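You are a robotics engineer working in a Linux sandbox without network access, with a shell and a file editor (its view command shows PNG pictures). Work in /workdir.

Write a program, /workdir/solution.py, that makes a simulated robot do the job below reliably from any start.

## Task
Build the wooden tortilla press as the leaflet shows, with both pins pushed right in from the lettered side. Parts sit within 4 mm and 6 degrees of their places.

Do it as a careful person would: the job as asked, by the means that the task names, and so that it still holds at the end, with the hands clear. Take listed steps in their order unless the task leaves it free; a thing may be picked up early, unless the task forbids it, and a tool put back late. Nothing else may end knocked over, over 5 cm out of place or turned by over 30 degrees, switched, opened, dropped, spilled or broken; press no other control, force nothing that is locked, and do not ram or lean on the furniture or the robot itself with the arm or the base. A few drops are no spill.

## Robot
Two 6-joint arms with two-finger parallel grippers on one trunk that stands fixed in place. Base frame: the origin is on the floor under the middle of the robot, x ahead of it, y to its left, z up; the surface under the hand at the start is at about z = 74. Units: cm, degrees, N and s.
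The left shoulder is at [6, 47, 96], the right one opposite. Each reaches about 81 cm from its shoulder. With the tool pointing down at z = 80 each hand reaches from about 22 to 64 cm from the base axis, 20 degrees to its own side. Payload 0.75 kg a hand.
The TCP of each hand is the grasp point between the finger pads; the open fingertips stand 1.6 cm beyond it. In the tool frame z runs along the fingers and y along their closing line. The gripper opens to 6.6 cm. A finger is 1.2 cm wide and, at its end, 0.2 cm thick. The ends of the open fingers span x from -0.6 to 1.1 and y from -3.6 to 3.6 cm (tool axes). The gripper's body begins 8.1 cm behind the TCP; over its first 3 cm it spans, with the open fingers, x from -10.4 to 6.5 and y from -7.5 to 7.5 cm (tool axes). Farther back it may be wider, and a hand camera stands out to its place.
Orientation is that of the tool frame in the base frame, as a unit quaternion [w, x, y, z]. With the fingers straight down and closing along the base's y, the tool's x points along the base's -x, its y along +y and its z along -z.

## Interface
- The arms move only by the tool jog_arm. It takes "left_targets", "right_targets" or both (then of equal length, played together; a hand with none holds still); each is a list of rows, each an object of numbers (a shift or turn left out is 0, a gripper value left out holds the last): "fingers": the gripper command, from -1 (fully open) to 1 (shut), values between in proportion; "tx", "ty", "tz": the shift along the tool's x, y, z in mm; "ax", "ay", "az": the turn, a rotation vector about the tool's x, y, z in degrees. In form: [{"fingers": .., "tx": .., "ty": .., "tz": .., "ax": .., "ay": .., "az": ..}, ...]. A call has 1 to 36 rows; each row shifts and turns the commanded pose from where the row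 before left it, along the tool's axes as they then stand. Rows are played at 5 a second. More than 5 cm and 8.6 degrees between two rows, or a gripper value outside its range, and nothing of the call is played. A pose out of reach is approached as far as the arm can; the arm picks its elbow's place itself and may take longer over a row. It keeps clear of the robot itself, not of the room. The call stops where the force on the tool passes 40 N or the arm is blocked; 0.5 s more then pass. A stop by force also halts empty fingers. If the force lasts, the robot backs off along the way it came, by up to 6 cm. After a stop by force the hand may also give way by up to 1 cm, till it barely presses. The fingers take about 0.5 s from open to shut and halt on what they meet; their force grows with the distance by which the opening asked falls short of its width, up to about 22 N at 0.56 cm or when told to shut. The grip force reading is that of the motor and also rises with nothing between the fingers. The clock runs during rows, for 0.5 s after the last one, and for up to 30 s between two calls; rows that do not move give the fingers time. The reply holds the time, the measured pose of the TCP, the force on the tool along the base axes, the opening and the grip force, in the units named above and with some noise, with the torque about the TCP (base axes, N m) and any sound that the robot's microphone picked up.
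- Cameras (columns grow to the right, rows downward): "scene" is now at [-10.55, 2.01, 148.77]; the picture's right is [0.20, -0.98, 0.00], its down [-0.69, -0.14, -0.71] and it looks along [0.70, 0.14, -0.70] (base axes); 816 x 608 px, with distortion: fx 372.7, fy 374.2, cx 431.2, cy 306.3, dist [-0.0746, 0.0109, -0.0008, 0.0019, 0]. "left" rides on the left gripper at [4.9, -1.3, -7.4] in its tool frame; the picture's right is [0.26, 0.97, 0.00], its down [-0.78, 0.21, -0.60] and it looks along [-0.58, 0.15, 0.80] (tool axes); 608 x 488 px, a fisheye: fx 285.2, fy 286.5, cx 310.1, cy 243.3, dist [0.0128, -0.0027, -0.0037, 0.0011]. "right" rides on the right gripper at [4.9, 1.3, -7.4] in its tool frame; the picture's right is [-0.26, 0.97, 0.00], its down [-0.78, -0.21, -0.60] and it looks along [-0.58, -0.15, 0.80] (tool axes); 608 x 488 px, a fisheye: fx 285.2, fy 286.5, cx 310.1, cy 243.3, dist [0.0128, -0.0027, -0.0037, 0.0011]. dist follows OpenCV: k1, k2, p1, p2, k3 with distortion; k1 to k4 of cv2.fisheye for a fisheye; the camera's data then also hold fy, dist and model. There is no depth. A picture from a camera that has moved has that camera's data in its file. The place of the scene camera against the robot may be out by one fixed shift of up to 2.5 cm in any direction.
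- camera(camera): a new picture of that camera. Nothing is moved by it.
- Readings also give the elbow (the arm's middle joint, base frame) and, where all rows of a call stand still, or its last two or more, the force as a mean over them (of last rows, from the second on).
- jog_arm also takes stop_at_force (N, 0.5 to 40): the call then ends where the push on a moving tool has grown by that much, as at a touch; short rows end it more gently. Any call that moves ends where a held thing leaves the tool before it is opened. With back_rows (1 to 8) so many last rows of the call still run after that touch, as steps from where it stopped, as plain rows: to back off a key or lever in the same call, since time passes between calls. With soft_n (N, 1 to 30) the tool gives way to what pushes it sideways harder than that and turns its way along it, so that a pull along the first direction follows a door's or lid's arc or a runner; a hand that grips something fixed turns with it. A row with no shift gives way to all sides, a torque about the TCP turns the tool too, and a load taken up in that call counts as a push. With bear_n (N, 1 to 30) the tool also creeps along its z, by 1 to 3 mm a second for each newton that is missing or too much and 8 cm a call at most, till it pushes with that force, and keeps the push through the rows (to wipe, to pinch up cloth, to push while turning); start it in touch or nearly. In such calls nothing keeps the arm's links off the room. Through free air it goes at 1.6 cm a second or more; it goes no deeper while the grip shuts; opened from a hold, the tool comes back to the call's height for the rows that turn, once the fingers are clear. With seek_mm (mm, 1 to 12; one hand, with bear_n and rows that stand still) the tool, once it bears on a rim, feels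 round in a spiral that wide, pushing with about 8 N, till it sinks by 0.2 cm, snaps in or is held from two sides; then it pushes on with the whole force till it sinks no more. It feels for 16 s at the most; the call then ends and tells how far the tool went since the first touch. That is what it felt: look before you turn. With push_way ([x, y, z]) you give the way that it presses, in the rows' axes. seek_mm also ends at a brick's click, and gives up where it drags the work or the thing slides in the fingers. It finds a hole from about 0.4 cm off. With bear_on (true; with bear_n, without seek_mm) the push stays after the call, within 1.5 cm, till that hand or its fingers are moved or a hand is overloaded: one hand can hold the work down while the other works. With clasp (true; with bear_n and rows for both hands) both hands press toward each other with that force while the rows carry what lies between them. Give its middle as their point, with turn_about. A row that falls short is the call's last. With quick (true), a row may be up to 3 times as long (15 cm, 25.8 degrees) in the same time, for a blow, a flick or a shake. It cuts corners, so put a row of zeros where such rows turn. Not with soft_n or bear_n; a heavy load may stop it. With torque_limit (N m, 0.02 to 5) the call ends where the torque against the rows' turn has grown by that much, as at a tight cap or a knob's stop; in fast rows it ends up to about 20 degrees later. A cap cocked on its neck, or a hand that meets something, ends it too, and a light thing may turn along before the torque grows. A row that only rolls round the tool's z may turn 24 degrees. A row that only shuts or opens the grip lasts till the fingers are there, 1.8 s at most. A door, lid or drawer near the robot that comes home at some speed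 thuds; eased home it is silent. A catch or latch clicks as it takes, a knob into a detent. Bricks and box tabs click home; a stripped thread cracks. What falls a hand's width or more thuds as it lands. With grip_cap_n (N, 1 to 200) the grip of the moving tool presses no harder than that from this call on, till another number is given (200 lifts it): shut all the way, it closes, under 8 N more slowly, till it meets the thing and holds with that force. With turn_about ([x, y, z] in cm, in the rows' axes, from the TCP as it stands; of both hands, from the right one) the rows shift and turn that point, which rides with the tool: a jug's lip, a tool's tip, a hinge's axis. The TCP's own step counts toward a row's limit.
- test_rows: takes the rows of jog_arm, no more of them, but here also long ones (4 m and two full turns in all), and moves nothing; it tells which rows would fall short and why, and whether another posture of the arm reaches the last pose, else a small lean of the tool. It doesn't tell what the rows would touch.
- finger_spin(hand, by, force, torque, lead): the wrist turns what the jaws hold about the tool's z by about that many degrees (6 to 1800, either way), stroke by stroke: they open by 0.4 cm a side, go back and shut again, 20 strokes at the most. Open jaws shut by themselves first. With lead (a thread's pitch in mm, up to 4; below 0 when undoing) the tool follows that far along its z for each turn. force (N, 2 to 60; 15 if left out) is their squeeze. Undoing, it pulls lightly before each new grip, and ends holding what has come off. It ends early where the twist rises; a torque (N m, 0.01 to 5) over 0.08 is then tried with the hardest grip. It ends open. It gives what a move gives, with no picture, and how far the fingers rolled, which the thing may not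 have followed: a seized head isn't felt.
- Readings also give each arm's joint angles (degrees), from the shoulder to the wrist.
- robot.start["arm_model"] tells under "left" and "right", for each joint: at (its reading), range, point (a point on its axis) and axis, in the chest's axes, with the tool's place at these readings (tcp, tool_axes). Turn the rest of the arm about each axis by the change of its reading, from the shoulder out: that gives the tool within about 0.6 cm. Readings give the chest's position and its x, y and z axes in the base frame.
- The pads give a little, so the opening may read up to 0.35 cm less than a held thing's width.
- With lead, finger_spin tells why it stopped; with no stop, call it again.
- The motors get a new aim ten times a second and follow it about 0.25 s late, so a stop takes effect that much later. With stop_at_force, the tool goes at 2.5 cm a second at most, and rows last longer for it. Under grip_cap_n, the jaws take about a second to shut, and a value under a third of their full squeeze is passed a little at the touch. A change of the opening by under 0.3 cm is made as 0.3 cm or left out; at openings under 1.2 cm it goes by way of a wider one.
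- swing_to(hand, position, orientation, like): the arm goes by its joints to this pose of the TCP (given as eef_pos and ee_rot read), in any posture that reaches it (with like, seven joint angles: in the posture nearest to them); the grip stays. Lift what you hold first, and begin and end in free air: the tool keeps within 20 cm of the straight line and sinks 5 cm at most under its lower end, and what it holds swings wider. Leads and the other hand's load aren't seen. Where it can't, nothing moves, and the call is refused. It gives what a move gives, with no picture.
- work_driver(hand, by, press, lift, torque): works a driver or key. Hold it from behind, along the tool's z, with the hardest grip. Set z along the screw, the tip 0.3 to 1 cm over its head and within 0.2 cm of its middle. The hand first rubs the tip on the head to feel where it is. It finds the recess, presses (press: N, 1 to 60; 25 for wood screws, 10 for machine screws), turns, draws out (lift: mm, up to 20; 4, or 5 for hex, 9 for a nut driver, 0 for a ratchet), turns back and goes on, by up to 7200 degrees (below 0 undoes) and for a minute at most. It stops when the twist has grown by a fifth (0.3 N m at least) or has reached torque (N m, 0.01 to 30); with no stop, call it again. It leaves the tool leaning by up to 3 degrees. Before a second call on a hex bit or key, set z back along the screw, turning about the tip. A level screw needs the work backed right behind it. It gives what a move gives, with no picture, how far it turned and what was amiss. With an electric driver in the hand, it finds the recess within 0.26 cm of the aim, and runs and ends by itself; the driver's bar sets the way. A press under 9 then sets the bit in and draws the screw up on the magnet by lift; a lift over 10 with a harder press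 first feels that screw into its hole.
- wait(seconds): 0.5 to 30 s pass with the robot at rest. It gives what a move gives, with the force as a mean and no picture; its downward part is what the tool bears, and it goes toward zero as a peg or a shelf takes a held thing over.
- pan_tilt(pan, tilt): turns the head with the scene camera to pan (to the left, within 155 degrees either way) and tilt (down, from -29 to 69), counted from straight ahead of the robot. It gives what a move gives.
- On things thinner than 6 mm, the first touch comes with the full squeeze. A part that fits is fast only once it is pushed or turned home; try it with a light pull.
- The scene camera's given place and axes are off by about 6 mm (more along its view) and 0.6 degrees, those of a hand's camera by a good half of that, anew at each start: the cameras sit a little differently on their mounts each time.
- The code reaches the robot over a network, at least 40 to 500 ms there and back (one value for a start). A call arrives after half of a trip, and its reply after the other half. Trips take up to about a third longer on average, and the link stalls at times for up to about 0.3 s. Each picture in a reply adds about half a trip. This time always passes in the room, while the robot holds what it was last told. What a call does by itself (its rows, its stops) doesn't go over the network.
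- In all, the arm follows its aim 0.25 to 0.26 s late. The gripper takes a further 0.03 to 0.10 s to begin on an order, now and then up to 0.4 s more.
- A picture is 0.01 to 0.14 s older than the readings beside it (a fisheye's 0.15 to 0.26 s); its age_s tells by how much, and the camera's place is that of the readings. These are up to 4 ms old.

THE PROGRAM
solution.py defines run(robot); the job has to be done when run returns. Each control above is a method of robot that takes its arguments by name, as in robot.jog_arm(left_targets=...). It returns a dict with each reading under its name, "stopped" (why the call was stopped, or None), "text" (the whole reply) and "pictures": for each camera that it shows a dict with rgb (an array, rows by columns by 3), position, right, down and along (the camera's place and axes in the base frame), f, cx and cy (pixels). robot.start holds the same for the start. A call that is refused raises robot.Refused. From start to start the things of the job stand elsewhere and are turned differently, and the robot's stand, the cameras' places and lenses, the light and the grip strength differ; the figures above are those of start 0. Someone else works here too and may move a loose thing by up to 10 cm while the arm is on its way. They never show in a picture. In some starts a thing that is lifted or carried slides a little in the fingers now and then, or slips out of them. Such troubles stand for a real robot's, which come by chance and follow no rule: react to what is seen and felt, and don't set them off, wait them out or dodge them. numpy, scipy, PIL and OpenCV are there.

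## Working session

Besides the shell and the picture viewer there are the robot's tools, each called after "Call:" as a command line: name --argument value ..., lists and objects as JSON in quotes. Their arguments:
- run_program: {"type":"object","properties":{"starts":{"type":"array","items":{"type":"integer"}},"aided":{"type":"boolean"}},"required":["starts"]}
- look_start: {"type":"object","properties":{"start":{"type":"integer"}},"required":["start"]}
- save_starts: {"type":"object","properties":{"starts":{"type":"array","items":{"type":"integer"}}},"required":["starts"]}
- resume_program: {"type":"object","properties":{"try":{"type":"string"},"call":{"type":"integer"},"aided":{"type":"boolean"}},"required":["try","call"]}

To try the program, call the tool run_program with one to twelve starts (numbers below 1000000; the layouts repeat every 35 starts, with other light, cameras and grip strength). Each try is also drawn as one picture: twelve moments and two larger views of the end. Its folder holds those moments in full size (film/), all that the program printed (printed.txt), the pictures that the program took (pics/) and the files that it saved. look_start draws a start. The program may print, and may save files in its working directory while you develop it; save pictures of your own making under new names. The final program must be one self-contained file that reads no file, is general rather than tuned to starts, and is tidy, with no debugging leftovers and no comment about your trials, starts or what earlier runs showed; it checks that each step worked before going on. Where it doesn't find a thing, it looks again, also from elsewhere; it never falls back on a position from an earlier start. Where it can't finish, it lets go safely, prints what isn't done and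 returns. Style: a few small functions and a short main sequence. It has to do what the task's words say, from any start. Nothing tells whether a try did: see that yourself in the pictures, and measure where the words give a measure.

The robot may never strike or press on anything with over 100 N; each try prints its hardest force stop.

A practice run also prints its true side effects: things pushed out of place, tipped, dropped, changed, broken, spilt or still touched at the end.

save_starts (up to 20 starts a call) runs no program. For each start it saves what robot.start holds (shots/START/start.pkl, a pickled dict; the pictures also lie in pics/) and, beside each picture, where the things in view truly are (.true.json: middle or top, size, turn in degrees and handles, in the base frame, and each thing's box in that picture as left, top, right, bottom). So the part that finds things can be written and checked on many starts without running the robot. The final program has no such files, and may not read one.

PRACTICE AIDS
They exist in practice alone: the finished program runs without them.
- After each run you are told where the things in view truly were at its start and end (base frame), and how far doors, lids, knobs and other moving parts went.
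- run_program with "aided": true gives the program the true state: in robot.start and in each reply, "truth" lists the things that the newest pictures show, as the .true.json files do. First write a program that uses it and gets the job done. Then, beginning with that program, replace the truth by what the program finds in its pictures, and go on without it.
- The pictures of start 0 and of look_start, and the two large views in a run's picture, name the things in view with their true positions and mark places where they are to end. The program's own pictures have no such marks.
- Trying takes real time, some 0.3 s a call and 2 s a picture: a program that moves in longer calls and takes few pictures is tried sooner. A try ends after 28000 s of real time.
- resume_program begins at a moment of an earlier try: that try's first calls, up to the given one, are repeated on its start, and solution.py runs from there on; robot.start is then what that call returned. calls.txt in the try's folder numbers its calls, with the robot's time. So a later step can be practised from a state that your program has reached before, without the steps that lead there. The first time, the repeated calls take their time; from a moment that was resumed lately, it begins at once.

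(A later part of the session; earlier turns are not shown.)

```bash
cd /workdir; pgrep -af t22.py; pkill -f t22.py; cat tmp/n1.txt | tail -40; wc -l src/*.py; cat src/f_plan.py
```

```text
1028 rest(37,-6) 32s H:s/l D:ba/l(41,20,-93) H:t/l D:le/r(55,3,-89) D:le/l(59,31,-74) | 0.0l 0.0l 1.5r 0.0l 0.0l 0.5l 0.1l 0.2r
2028 rest(37,-5) 39s H:s/l D:ba/l(42,21,-97) H:t/r D:le/r(51,-5,-57) D:le/l(47,-8,-86) D:le/r(55,-3,169) D:le/l(61,24,93) | 0.0l 0.0l 1.7r 0.3l 0.0l 0.1l 0.5l 0.1l
3028 rest(38,-6) 35s H:s/l D:ba/l(41,17,-105) H:t/r D:le/r(59,-19,-110) D:le/r(55,4,-97) D:le/r(56,8,-98) D:le/l(60,36,-68) | 0.0l 0.0l 0.4r 0.3r 0.0l 0.6l 0.1l 0.2r
4028 rest(37,-6) 33s H:s/l D:ba/l(41,18,-90) H:t/r D:le/r(49,-8,-62) D:le/r(54,8,-105) D:le/l(57,35,-76) | 0.0l 0.0l 1.1r 0.4r 0.0l 0.6l 0.0l 0.0r
5028 rest(37,-5) 34s H:s/l D:ba/l(41,21,-106) H:t/r D:le/r(51,8,-98) D:le/r(55,12,-98) D:le/l(59,39,-69) | 0.0l 0.0l 0.8r 0.3l 0.0l 0.5l 0.1l 0.6l
6028 rest(37,-5) 28s H:s/l D:ba/l(40,22,-101) D:le/r(52,8,-101) | 0.0l 0.0l 1.0r 1.2l 0.0l 0.1l 1.8l 0.2l
1014 rest(48,-9) 262s H:t/l H:t/l H:t/r D:ba/l(37,9,28) H:s/l H:s/l H:s/l H:s/l H:s/l H:s/l H:s/l H:s/l H:s/l H:s/l H:s/l H:s/l H:s/l H:s/l H:s/l H:s/l H:s/l H:s/l H:s/l H:s/l H:s/l H:s/l H:s/l H:s/l H:s/l H:s/l H:s/l H:s/l H:s/l H:s/l H:s/l H:s/l H:s/l H:s/l H:s/l |
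2014 rest(48,-8) 47s H:t/l H:t/l H:t/r D:ba/l(37,7,27) D:le/l(55,28,-37) H:t/l | 2.5l NOPOKE 0.7l 0.0l 0.2l 0.1l 0.5r 0.0l 1.0r
3014 rest(47,-9) 50s H:t/l H:t/r D:ba/l(39,13,-105) D:ba/l(39,13,-87) H:p/r D:le/l(55,31,-62) | 0.0l 1.0l 0.3r 0.0l 0.0l 1.3l 0.0l 0.0r
4014 rest(48,-9) 36s D:ba/l(40,14,-105) H:t/r H:p/r D:le/l(57,38,-64) | 0.1l 0.8l 0.1l 0.1l 0.0l 0.5l 0.0l 1.0r
5014 rest(49,-9) 35s D:ba/l(39,12,-92) H:p/r D:le/l(56,32,-69) | 0.1l 0.1l 0.2r 0.0l 0.0l 1.4l 0.0l 0.5r
6014 rest(47,-9) 35s D:ba/l(40,14,-101) H:p/r D:le/l(56,34,-54) | 0.0l 0.8l 0.1l 0.1r 0.0l 0.4l 0.0l 1.0r
1000 rest(54,-5) 42s H:t/r H:s/l D:ba/l(40,11,-97) TROUBLE the pin can't be moved to a better place | 0.0l 0.0l 0.1r 0.0r 0.0l
2000 rest(55,-4) 45s H:t/r D:ba/l(41,9,-140) H:p/l D:le/r(63,-28,163) | 0.1l 0.0l 0.0r 0.0r 0.4l 0.0l 0.9r NOPOKE 1.8r
3000 rest(54,-5) 39s H:t/l D:ba/l(41,11,-95) H:t/l TROUBLE the pin can't be moved to a better place | 0.0l 0.0l 0.1r 0.1l 0.0l
4000 rest(54,-5) 40s H:t/r D:ba/l(39,11,-99) H:p/l D:le/r(57,-31,144) | 0.0l 0.0l 0.1r 0.0r 0.0l 0.0l 1.0r 1.1r
5000 rest(54,-6) 43s H:t/r D:ba/l(40,7,-98) D:ba/l(39,10,-100) H:p/l D:le/r(64,-30,163) | 0.0l 0.0l 0.0r 0.0r 0.0l 0.0l 0.7r 1.1r
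6000 rest(53,-4) 25s H:t/l D:ba/l(40,10,-141) D:le/r(61,-28,156) | 0.0l 0.0l 0.0r 0.1l 0.2l 1.4l 0.8r 2.0l
1004 rest(34,-12) 22s D:ba/l(41,12,-100) H:t/l H:p/l D:le/r(55,-19,-103) | 0.1l 0.5l 0.2r 0.0l 0.0l 0.8l 1.7r 0.5r
  222 src/a_geom.py
  143 src/b_vision.py
  141 src/c_world.py
  243 src/d_arm.py
  139 src/e_survey.py
  393 src/f_plan.py
  524 src/g_job.py
 1805 total


# ---------------------------------------------------------------- choosing hands, grasps and places

LEANS = range(-70, 71, 5)


def grasps(centres, yaws, leans=LEANS):
    """Tool poses on a thing that put the pads at a centre: every centre with every yaw and lean."""
    centre, yaw, lean = grid(range(len(centres)), yaws, leans).T
    return pose(np.array(centres)[centre]) @ about("z", yaw) @ about("y", lean) @ DOWN @ pose((-0.4, 0, 0))


LIFTS = {
    "short post": grasps([(0, 0, 6.2)], [0, 90]),
    "tall post": grasps([(0, 0, 9.0)], [0, 90]),
    "plate": grasps([(-0.7, 0, 4.3)], [0, 180]),
    "lever": grasps([(1.9, 0, 2.0)], [0, 180]),
    "pin": grasps([(-1.1, 0, 0.7)], [0, 180]),
}
RAISES = {kind: np.vstack([about("z", side) @ grasps([(0.8, 0, SHAPES[kind].top - 1.5)], [yaw], [lean * sign])
                           for lean in (50, 40, 60, 75, 90, 105, 120) for side in (0, 90)
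                           for yaw, sign in ((0, 1), (180, -1))]) for kind in ("short post", "tall post")}
POKES = {"short post": (0, 0, 2.3), "tall post": (0, 0, 2.3), "plate": (4, 0, 3.7), "lever": (-4.5, 0, 1.3),
         "pin": (-0.7, 0, 0)}
DRAGS = {
    "base": grasps([(x, 0, 3.2) for x in (-10.6, 10.6)], [0, 180], range(-45, 46, 15)),
    "plate": grasps([(x, 0, 4.3) for x in (-7, -1, 4)], [0, 180], range(-60, 61, 20)),
    "lever": grasps([(x, 0, 2.0) for x in (-4, 3, 10)], [0, 180], range(-60, 61, 20)),
}
ALIKE = {"short post": about("z", [0, 180]), "tall post": about("z", [0, 180]), "plate": about("z", [0]),
         "lever": about("z", [0]), "pin": about("x", range(-45, 46, 15))}
HAND_OVER = {"short post": 3, "tall post": 3, "plate": np.inf, "lever": 5, "pin": 2}


def width_in(grasp, kind):
    """How wide a thing is between the fingers."""
    if kind.endswith("post"):
        return 2.2 if abs(grasp[1, 1]) > 0.7 else 3.2
    return 2.2 if kind == "pin" else 3.9


def crowding(poses, points, reliefs):
    """A cost for bringing points near to things, which is infinite where they touch."""
    return sum(np.where(relief.gap(poses, points) < 0.1, cost, 0) for relief, cost in zip(reliefs, (np.inf, 0.5)))


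def effort(arm, tools, mass=0.0, reliefs=(), opening=OPEN):
    """The cost of having the tool at these poses; infinite where it can't be done."""
    slant = 1 + tools[..., 2, 2]
    cost = strain(arm.joints(tools), mass) + 3 * slant ** 2 + 0.5 * slant
    cost[np.isfinite(cost)] += crowding(tools[np.isfinite(cost)], hand_points(opening), reliefs)
    return cost


class Seat:
    """A place in the press: the part's pose in the base's frame, the way out, and where it must meet an opening."""

    def __init__(self, name, kind, side, at, out, gates, meets, before):
        self.name, self.kind, self.side, self.at, self.gates = name, kind, side, at, gates
        self.meets, self.part, self.pushes_left = [before[i] for i in meets], None, 8 if kind == "pin" else 4
        self.out = np.array(out, float)
        self.outside, self.deepest = pose(np.outer([gates[0] + 1.6, (gates[-1] - 1.5) * (kind == "pin")], out))
        self.tools = at @ ALIKE[kind][:, None] @ LIFTS[kind]
        stand = on_table(50, 0, 0)
        relief = Relief([put(stand @ s.at, piece) for s in before for piece in SHAPES[s.kind].pieces], 0.25)
        clear = relief.gap(stand @ self.deepest @ self.tools, hand_points(width_in(LIFTS[kind][0], kind) + 1)) > 0.1
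        if "post" in kind:
            clear &= abs((put(self.tools, [(4.9, 0, -7.4)])[..., 0, :] - at[:3, 3]) @ self.out) > 3
        behind = {"plate": (1, 0, 0), "lever": (-1, 0, 0)}.get(kind, out)
        self.cost = np.where(clear, 1 - unit(np.cross(self.tools[..., :3, 1], (0, 0, -1))) @ behind, np.inf)

    def place_cost(self, arm, site, some=np.s_[:, :], reliefs=()):
        """The cost of each way of putting the part in, with the base at the site."""
        return self.cost[some] + sum(effort(arm, site @ shift @ self.tools[some], MASS[self.kind], reliefs)
                                     for shift in (self.deepest, self.outside))

    def offset(self, point):
        """How far a point of the part is from its place, in the base's axes."""
        return (put(inv(self.part.carrier.pose()) @ self.part.pose(), [point]) - put(self.at, [point]))[0]

    def expect(self, offset, doubt):
        """Takes the part to be so far from its place; the farther out it is, the more play it has."""
        base, play = self.part.carrier, np.multiply(PLAY[self.kind], 1 + min(norm(offset), 3))
        self.part.settle(base.pose() @ pose(offset) @ self.at, play + np.r_[doubt, 0, 0, 0], base)

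    def fault(self):
        """How far the part is from its place, as a share of the 0.4 cm and 6 degrees that are allowed."""
        T = inv(self.part.carrier.pose()) @ self.part.pose()
        axes = abs((T[:3, :3] * self.at[:3, :3]).sum(0))[:1 if self.kind == "pin" else 3]
        return max(norm(self.offset(self.part.shape.middle)) / 0.4, np.degrees(np.arccos(min(*axes, 1))) / 6)

    def wants_push(self):
        """Whether a post or pin stands out, or a bar lies out of line; a small fault is not pursued for ever."""
        shift = self.offset(self.part.shape.middle)
        off = norm(shift[:2]) - 0.05 if self.kind in DRAGS else shift @ self.out + 0.08 * (self.kind == "pin")
        return off > 0.2 and (self.pushes_left > 0 or self.fault() > 2)

    def run_in(self):
        """The room that the part needs on its way in, in the base's frame."""
        corners = put(self.at, SHAPES[self.kind].corners)
        return np.vstack([corners, put(self.outside, corners)])


def make_seats():
    """The leaflet's steps; the pins come from the lettered side, which is the base's -y."""
    posts = [(f"{kind} {n}", kind, -end, pose((9.8 * end, y, 1.2)), (end, 0, 0), [3.8], [])
             for kind, end in (("short post", -1), ("tall post", 1)) for n, y in ((1, 3.15), (2, -3.15))]
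    pins = [(f"pin {n}", "pin", -1, pose((x, -4.25, z), (0, 0, 90)), (0, -1, 0), [9.3, 7], meets)
            for n, x, z, meets in ((1, -9.8, 6.5, [1, 4, 0]), (2, 9.8, 9.3, [3, 6, 2]))]
    plate = "plate", "plate", 1, pose((0, 0, 2.8)), (0, 0, 1), [8.5, 5.7, 3.5], [0, 1, 2, 3]
    lever = "lever", "lever", -1, pose((-1.55, 0, 8.0)), (0, 0, 1), [3.3], [2, 3]
    seats = []
    for step in *posts, plate, pins[0], lever, pins[1]:
        seats.append(Seat(*step, seats))
    return seats


def pick_cost(world, arm, thing, poses, holds):
    """The cost of lifting a thing at these poses, for each of its alike poses and each hold."""
    tools = poses[..., None, None, :, :] @ ALIKE[thing.kind][:, None] @ holds
    opening, reliefs = width_in(LIFTS[thing.kind][-1], thing.kind) + 2, world.reliefs(thing)
    return sum(effort(arm, shift @ tools, MASS[thing.kind], reliefs, opening) for shift in pose([(0, 0, 0), (0, 0, 4)]))


def choose(world, thing, seat):
    """The cheapest way to bring a thing to a seat: cost, arm, grasp, and the tool's last pose on the base."""
    ways, fixed = [], world.fixed_reliefs(thing)
    for arm in world.arms:
        pick = pick_cost(world, arm, thing, thing.pose(), LIFTS[thing.kind])
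        place = seat.place_cost(arm, world.base.pose(), reliefs=fixed)
        hold = (pick.min(0) + place.min(0)).argmin()
        grasp = ALIKE[thing.kind][pick[:, hold].argmin()] @ LIFTS[thing.kind][hold]
        ways.append((pick[:, hold].min() + place[:, hold].min(), arm, grasp, seat.tools[place[:, hold].argmin(), hold]))
    return min(ways, key=lambda way: way[0])


def readiness(world, thing, poses):
    """For each pose of a part, the cost of bringing it to its seat; out of reach, it grows with the distance."""
    seat = next(s for s in world.seats if s.kind == thing.kind and s.part is None)
    cost, fixed = np.full(len(poses), 20.0), world.fixed_reliefs(thing)
    for arm in world.arms:
        place = seat.place_cost(arm, world.site, reliefs=fixed).min(0)
        good = np.flatnonzero(place < place.min() + 1)
        if len(good):
            some = good[np.linspace(0, len(good) - 1, min(len(good), 8)).round().astype(int)]
            direct = (pick_cost(world, arm, thing, poses, LIFTS[thing.kind][some]).min(1) + place[some]).min(1)
            later = 6 + place.min() + 0.08 * norm(poses[:, :2, 3] - (45, 40 * arm.side), axis=1)
            cost = np.min([cost, direct, later], 0)
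    return cost


def hemmed_in(world, thing):
    """Whether the press, once it stands, would make it hard for both hands to lift a pin or post."""
    press = [put(world.site @ s.at, piece) for s in world.seats if s.kind != "pin" for piece in SHAPES[s.kind].pieces]
    tools, reliefs = thing.pose() @ ALIKE[thing.kind][:, None] @ LIFTS[thing.kind], [Relief(press, 1.5)]
    return all(effort(arm, tools, 0, reliefs, 4.2).min() > 2.5 for arm in world.arms)


def site_cost(world, poses):
    """For each pose of the base, the cost of the steps that remain; a part is best put in by the arm on its side."""
    seats, fixed = [seat for seat in world.seats if seat.part is None], world.fixed_reliefs()
    cost = np.max([crowding(poses, seat.run_in(), fixed) for seat in seats], 0)
    for seat in sorted(seats, key=lambda s: s.kind != "plate"):
        ok, usable = np.isfinite(cost), (seat.cost < 1.5) & (np.arange(seat.cost.shape[1]) % len(LEANS) % 2 == 0)
        costs = []
        for arm in world.arms:
            ways = seat.place_cost(arm, poses[ok, None], usable, fixed[:seat.kind == "pin"])
            for pin in world.loose("pin")[:seat.kind == "pin"]:
                picks = pick_cost(world, arm, pin, pin.pose(), LIFTS["pin"]).min(0)
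                ways += picks[np.nonzero(usable)[1]].clip(0, min(picks.min() + 1.5, 5))
            detour = 0 if arm.side == seat.side else HAND_OVER[seat.kind] * poses[ok, 0, 3] / 40
            costs.append(ways.min(1, initial=np.inf) + detour)
        cost[ok] += np.minimum(*costs) * (0.5 if "post" in seat.kind else 1)
    return cost


def footprint(thing):
    """Points a little above the table that cover what the thing stands on."""
    low, high = thing.shape.corners.min(0), thing.shape.corners.max(0)
    return grid(*(np.linspace(a, b, int((b - a) / 2.5) + 2) for a, b in zip(low[:2], high[:2])), [0.5])


def spots_round(thing):
    """A grid of shifts and turns of a thing on the table, with its present pose in the middle."""
    T, shifts = thing.pose(), np.arange(-28, 29, 2)
    steps = grid(shifts, shifts, np.arange(-195, 196, 15))
    return on_table(*(steps + (T[0, 3], T[1, 3], heading(T))).T).reshape(29, 29, 27, 4, 4)


def covers(poses, points, pieces, margin):
    return Relief(pieces, margin).gap(poses, points) < 0


def stands_safely(world, thing, poses):
    """Whether a thing's middle part is well inside the table's edges."""
    points = put(poses, 0.4 * footprint(thing))[..., :2]
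    return ((points > world.table[0] + 2.5) & (points < world.table[1] - 2.5)).all((-1, -2))


def rest_cost(world, thing, poses, keep_out):
    """The cost of leaving a thing at each of these poses."""
    points, hard = footprint(thing), pieces_of(world.obstacles(thing))
    ok = stands_safely(world, thing, poses) & ~covers(poses, points, hard, 1) & ~covers(poses, points, keep_out, 2)
    cost = np.full(ok.shape, np.inf)
    cost[ok] = site_cost(world, poses[ok]) if thing is world.base else readiness(world, thing, poses[ok])
    cost[ok] += 0.5 * covers(poses[ok], points, hard, 3)
    return cost + (0 if thing is world.base else covers(poses, points, world.work_room(2.5), 0.5))


STEP_COST = 0.03 * norm(grid(*[[-1, 0, 1]] * 3) * (1, 1, 1.5), axis=1).reshape(3, 3, 3)


def spread(total, cost):
    """The least costs of reaching each node of a grid, from initial costs and the cost of passing a node."""
    for _ in range(80):
        before, total = total, np.minimum(total, grey_erosion(total, structure=-STEP_COST, mode="nearest") + cost)
        if (total == before).all():
            break
    return total


def trace_back(total, node):
    route, padded = [node], np.pad(total, 1, constant_values=np.inf)
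    while total[node] > 0:
        near = padded[tuple(slice(i, i + 3) for i in node)] + np.where(STEP_COST > 0, STEP_COST, np.inf)
        node = tuple(np.add(node, np.unravel_index(near.argmin(), near.shape)) - 1)
        route.append(node)
    return route[::-1]


def passing_cost(world, thing, spots):
    """The cost of sliding a thing through each pose; lighter parts can be cleared away first."""
    points, hard = footprint(thing), world.obstacles(thing)
    cost = np.where(stands_safely(world, thing, spots), 0.0, 3)
    cost += 4 * covers(spots, points, pieces_of(hard), 0.25) + 0.5 * covers(spots, points, pieces_of(hard), 1.5)
    for other in world.loose():
        if other is not thing and other not in hard:
            cost += (0.05 if "post" in other.kind else 0.25) * covers(spots, points, other.pieces(), 1.5)
    return cost


def cost_to_go(rest, passing, left, right):
    """For each spot, the least cost of staying or of being dragged on; the arms take turns where both can hold."""
    for holding in left, right, left:
        rest = np.minimum(rest, 0.7 + 0.3 * holding + spread(rest + 0.1 * holding, passing + 0.03 * holding))
    return rest


def plan_drag(world, thing, keep_out):
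    """The next drag toward the best spot for a thing: arm, grasp and route. Empty if no drag is worth while."""
    spots, here, holds = spots_round(thing), (14, 14, 13), DRAGS[thing.kind]
    rest, passing = rest_cost(world, thing, spots, keep_out), passing_cost(world, thing, spots)
    safe = np.maximum(rest, uniform_filter(np.minimum(rest, rest.min() + 2), 3))
    dbg.log("plan", thing.kind, "here", rest[here], "best", rest.min())  #D
    if rest[here] < safe.min() + 1:
        return ()
    hard = [world.relief(0.5, *(t for t in world.loose() if t not in world.obstacles(thing)))]
    holdings = np.array([[effort(arm, spots @ hold, 0, hard, 5.5) for hold in holds] for arm in world.arms])
    onward, start, best = cost_to_go(safe, passing, *holdings.min(1)), np.full(rest.shape, np.inf), (np.inf,)
    dbg.log("  onward", onward[here])  #D
    if rest[here] <= onward[here] + 0.3:
        return ()
    start[here], crowded = 0, crowding(thing.pose() @ holds, hand_points(5.5), world.reliefs(thing)).clip(0, 3)
    for arm, holding in zip(world.arms, holdings):
        first = holding[(..., *here)] + crowded
        for i in np.argsort(first)[:min(8, np.isfinite(first).sum())]:
            total = spread(start, passing + 0.03 * holding[i])
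            total_on = np.where(onward < onward[here] - 0.15, total + onward + 0.3 * first[i], np.inf)
            if total_on.min() < best[0]:
                end = np.unravel_index(total_on.argmin(), total.shape)
                best = total_on.min(), arm, holds[i], np.array([spots[node] for node in trace_back(total, end)])
    if thing is world.base:
        world.site = spots[np.unravel_index((safe + spread(start, passing)).argmin(), rest.shape)]
    return best[1:]


def ways_to_lift(world, thing):
    """The handiest grasps on a small part, with cost and arm; if need be, a standing post is taken a little askew."""
    if thing.carrier:
        return [(0, thing.carrier, inv(thing.pose()) @ thing.carrier.pose())]
    holds, ways = (RAISES if thing.fallen() else LIFTS)[thing.kind], []
    for turns in ([0], [-20, 20])[:1 if thing.fallen() or thing.kind == "pin" else 2]:
        turned = (about("z", turns)[:, None] @ holds).reshape(-1, 4, 4)
        every = (ALIKE[thing.kind][:, None] @ turned).reshape(-1, 4, 4)
        for arm in world.arms:
            costs = pick_cost(world, arm, thing, thing.pose(), turned).ravel()
            ways += [(costs[i], arm, every[i]) for i in np.argsort(costs)[:14] if np.isfinite(costs[i])]
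        if ways:
            break
    return ways


def squaring(grasp):
    """The turn that brings a face of the thing square to the fingers: they turn a post so, and a pin is round."""
    closing = grasp[:3, 1]
    face = np.eye(3)[abs(closing[:2]).argmax()]
    axis = np.cross(face * np.sign(face @ closing), closing)
    return pose(turn=unit(axis) * np.degrees(np.arcsin(norm(axis))))


def lying_cost(world, post, poses):
    """For each pose of a fallen post, the cost of standing it up from there later on."""
    picks = np.min([pick_cost(world, arm, post, poses, RAISES[post.kind][:4]) for arm in world.arms], (0, 2, 3))
    free = world.relief(3, post).gap(poses, grid([0], [0], np.linspace(0, post.shape.top, 5))) > 0
    return np.where(free & stands_safely(world, post, poses @ pose(post.shape.middle)), 13 + picks, np.inf)


def plan_hop(world, thing, keep_out=()):
    """The best way to lift a small part to another spot: cost, arm, grasp and that spot."""
    places = spots_round(thing)[::2, ::2, 1:-2:2].reshape(-1, 4, 4)
    spots = places @ RESTS[thing.kind][thing.kind == "pin"]
    rest = rest_cost(world, thing, spots, [*keep_out, *pieces_of(t for t in world.loose() if t is not thing)])
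    if thing.fallen() and not thing.carrier:
        turned = places @ inv(flat(thing.pose())) @ thing.pose()
        spots, rest = np.vstack([spots, turned]), np.r_[rest, lying_cost(world, thing, turned)]
    rest += 0.01 * norm(spots[:, :3, 3] - thing.pose()[:3, 3], axis=1)
    best, reliefs = (np.inf, None, None, None), world.reliefs(thing)
    for pick, arm, grasp in ways_to_lift(world, thing):
        cost = rest + 0.5 * pick + effort(arm, spots @ inv(squaring(grasp)) @ grasp, 0, reliefs, 4.5)
        if cost.min() < best[0]:
            best = cost.min(), arm, grasp, spots[cost.argmin()]
    return best


def vantage(arm, points, azimuth, busy=()):
    """A tool pose from which the camera sees these points, clear of the other hand at its busy poses."""
    turn, height, distance, aside = grid(np.arange(0, 360, 15), [20, 35, 50], [21, 26, 32], [20, 32]).T
    eyes = pose(points.mean(0)) @ about("z", turn + 180) @ about("y", height) @ pose(np.outer(distance, (-1, 0, 0)))
    tools = eyes @ about("y", aside - 90) @ DOWN @ pose(-arm.mount[:3, 3])
    joints, other = arm.joints(tools), arm.other()
    cost = strain(joints) + 1 - np.cos(np.radians(turn - azimuth)) + 0.05 * distance + 0.01 * abs(height - 35)
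    cost[arm.world.relief(2).gap(tools, hand_points(OPEN)) < 2] = np.inf
    solids = [(t.shape, t.pose()) for t in arm.world.known()] + [s for T in busy for s in other.solids(T)]
    taken, best = other.outside(other.joints(np.array([other.pose(), *busy]))), np.flatnonzero(np.isfinite(cost))
    for i in best:
        hidden = [shape.hides((inv(T) @ eyes[i])[:3, 3], put(inv(T), points)) for shape, T in solids]
        gap = clearance(arm.outside(joints[i]), taken)
        cost[i] += 4 * np.any(hidden, 0).mean() + (np.inf if gap < 3.5 else 0.1 * max(8 - gap, 0))
    for i in best[np.argsort(cost[best])]:
        if np.isfinite(cost[i]) and arm.route(tools[i])[1] > 3:
            return tools[i]
    return None


def fingertips(points, ways, leans, rolls=(0,), spins=(0,)):
    """Tool poses that put the ends of the shut fingers at these points, leaning along the ways and rolled about them."""
    lean, roll, spin = grid(leans, rolls, spins).T
    slants = about("x", roll) @ about("y", -lean) @ about("z", spin) @ DOWN @ pose((-0.4, 0, -1.58))
    return ((pose(points) @ about("z", bearing(ways)))[..., None, :, :] @ slants).reshape(-1, 4, 4)


def cheapest_shove(world, thing, strokes):
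    """Of each arm's first and last tool poses for shoving a thing: the best arm, first and last, if any."""
    best, reliefs = (np.inf,), world.reliefs(thing)
    for arm, (first, last) in zip(world.arms, strokes):
        cost = effort(arm, first, 0, reliefs, 0) + effort(arm, last, 0, reliefs, 0)
        if cost.min() < best[0]:
            best = cost.min(), arm, first[cost.argmin()], last[cost.argmin()]
    return best[1:]


def plan_rake(world, thing):
    """How to hook shut fingers over the far edge of a bar that is out of reach, and pull it nearer."""
    top, ends = (5.2, (-9, 4)) if thing.kind == "plate" else (2.4, (-11, 11))
    points = put(thing.pose(), grid(np.linspace(*ends, 12), [0], [top - 1.1]))
    across, strokes = thing.pose()[:3, 1], []
    for arm in world.arms:
        outward = unit((points - (6, 47 * arm.side, 0)) * (1, 1, 0))
        tips = points + 3.2 * np.sign(outward @ across)[:, None] * across
        strokes.append([fingertips(tips - pull * outward, outward, np.r_[25:50:5] - pull) for pull in (0, 7)])
    return cheapest_shove(world, thing, strokes)


def after_poke(seat):
    """The offset that is left after one push, which is kept short in case that the part jams."""
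    ahead = seat.offset(POKES[seat.kind]) @ seat.out
    return seat.out * ahead / 2 * (ahead > 3.8)


def plan_poke(world, seat):
    """How to push a part toward home with shut fingers: a post or pin along its way in, a bar back into line."""
    point, base = np.array(POKES[seat.kind]), world.base.pose()
    offset, way, beyond = seat.offset(point), -seat.out, 0.2 if seat.kind == "pin" else 0.5
    if seat.kind in DRAGS:
        axis = abs(seat.offset(seat.part.shape.middle)[:2]).argmax()
        way, beyond = -np.sign(offset[axis]) * np.eye(3)[axis], 0.05
    depth = 0.05 * seat.part.shape.inside(point - np.outer(np.arange(0, 20, 0.05), way @ seat.at[:3, :3])).sum()
    face = put(seat.at, [point])[0] - (depth + 0.4) * way
    ends = face + offset - 0.8 * way, face + after_poke(seat) + beyond * way
    leans = [12, 20, 30, 40]["post" in seat.kind:]
    stroke = [base @ fingertips(end, way, leans, [-25, 0, 25], [0, 180]) for end in ends]
    return cheapest_shove(world, seat.part, [stroke] * 2)
```

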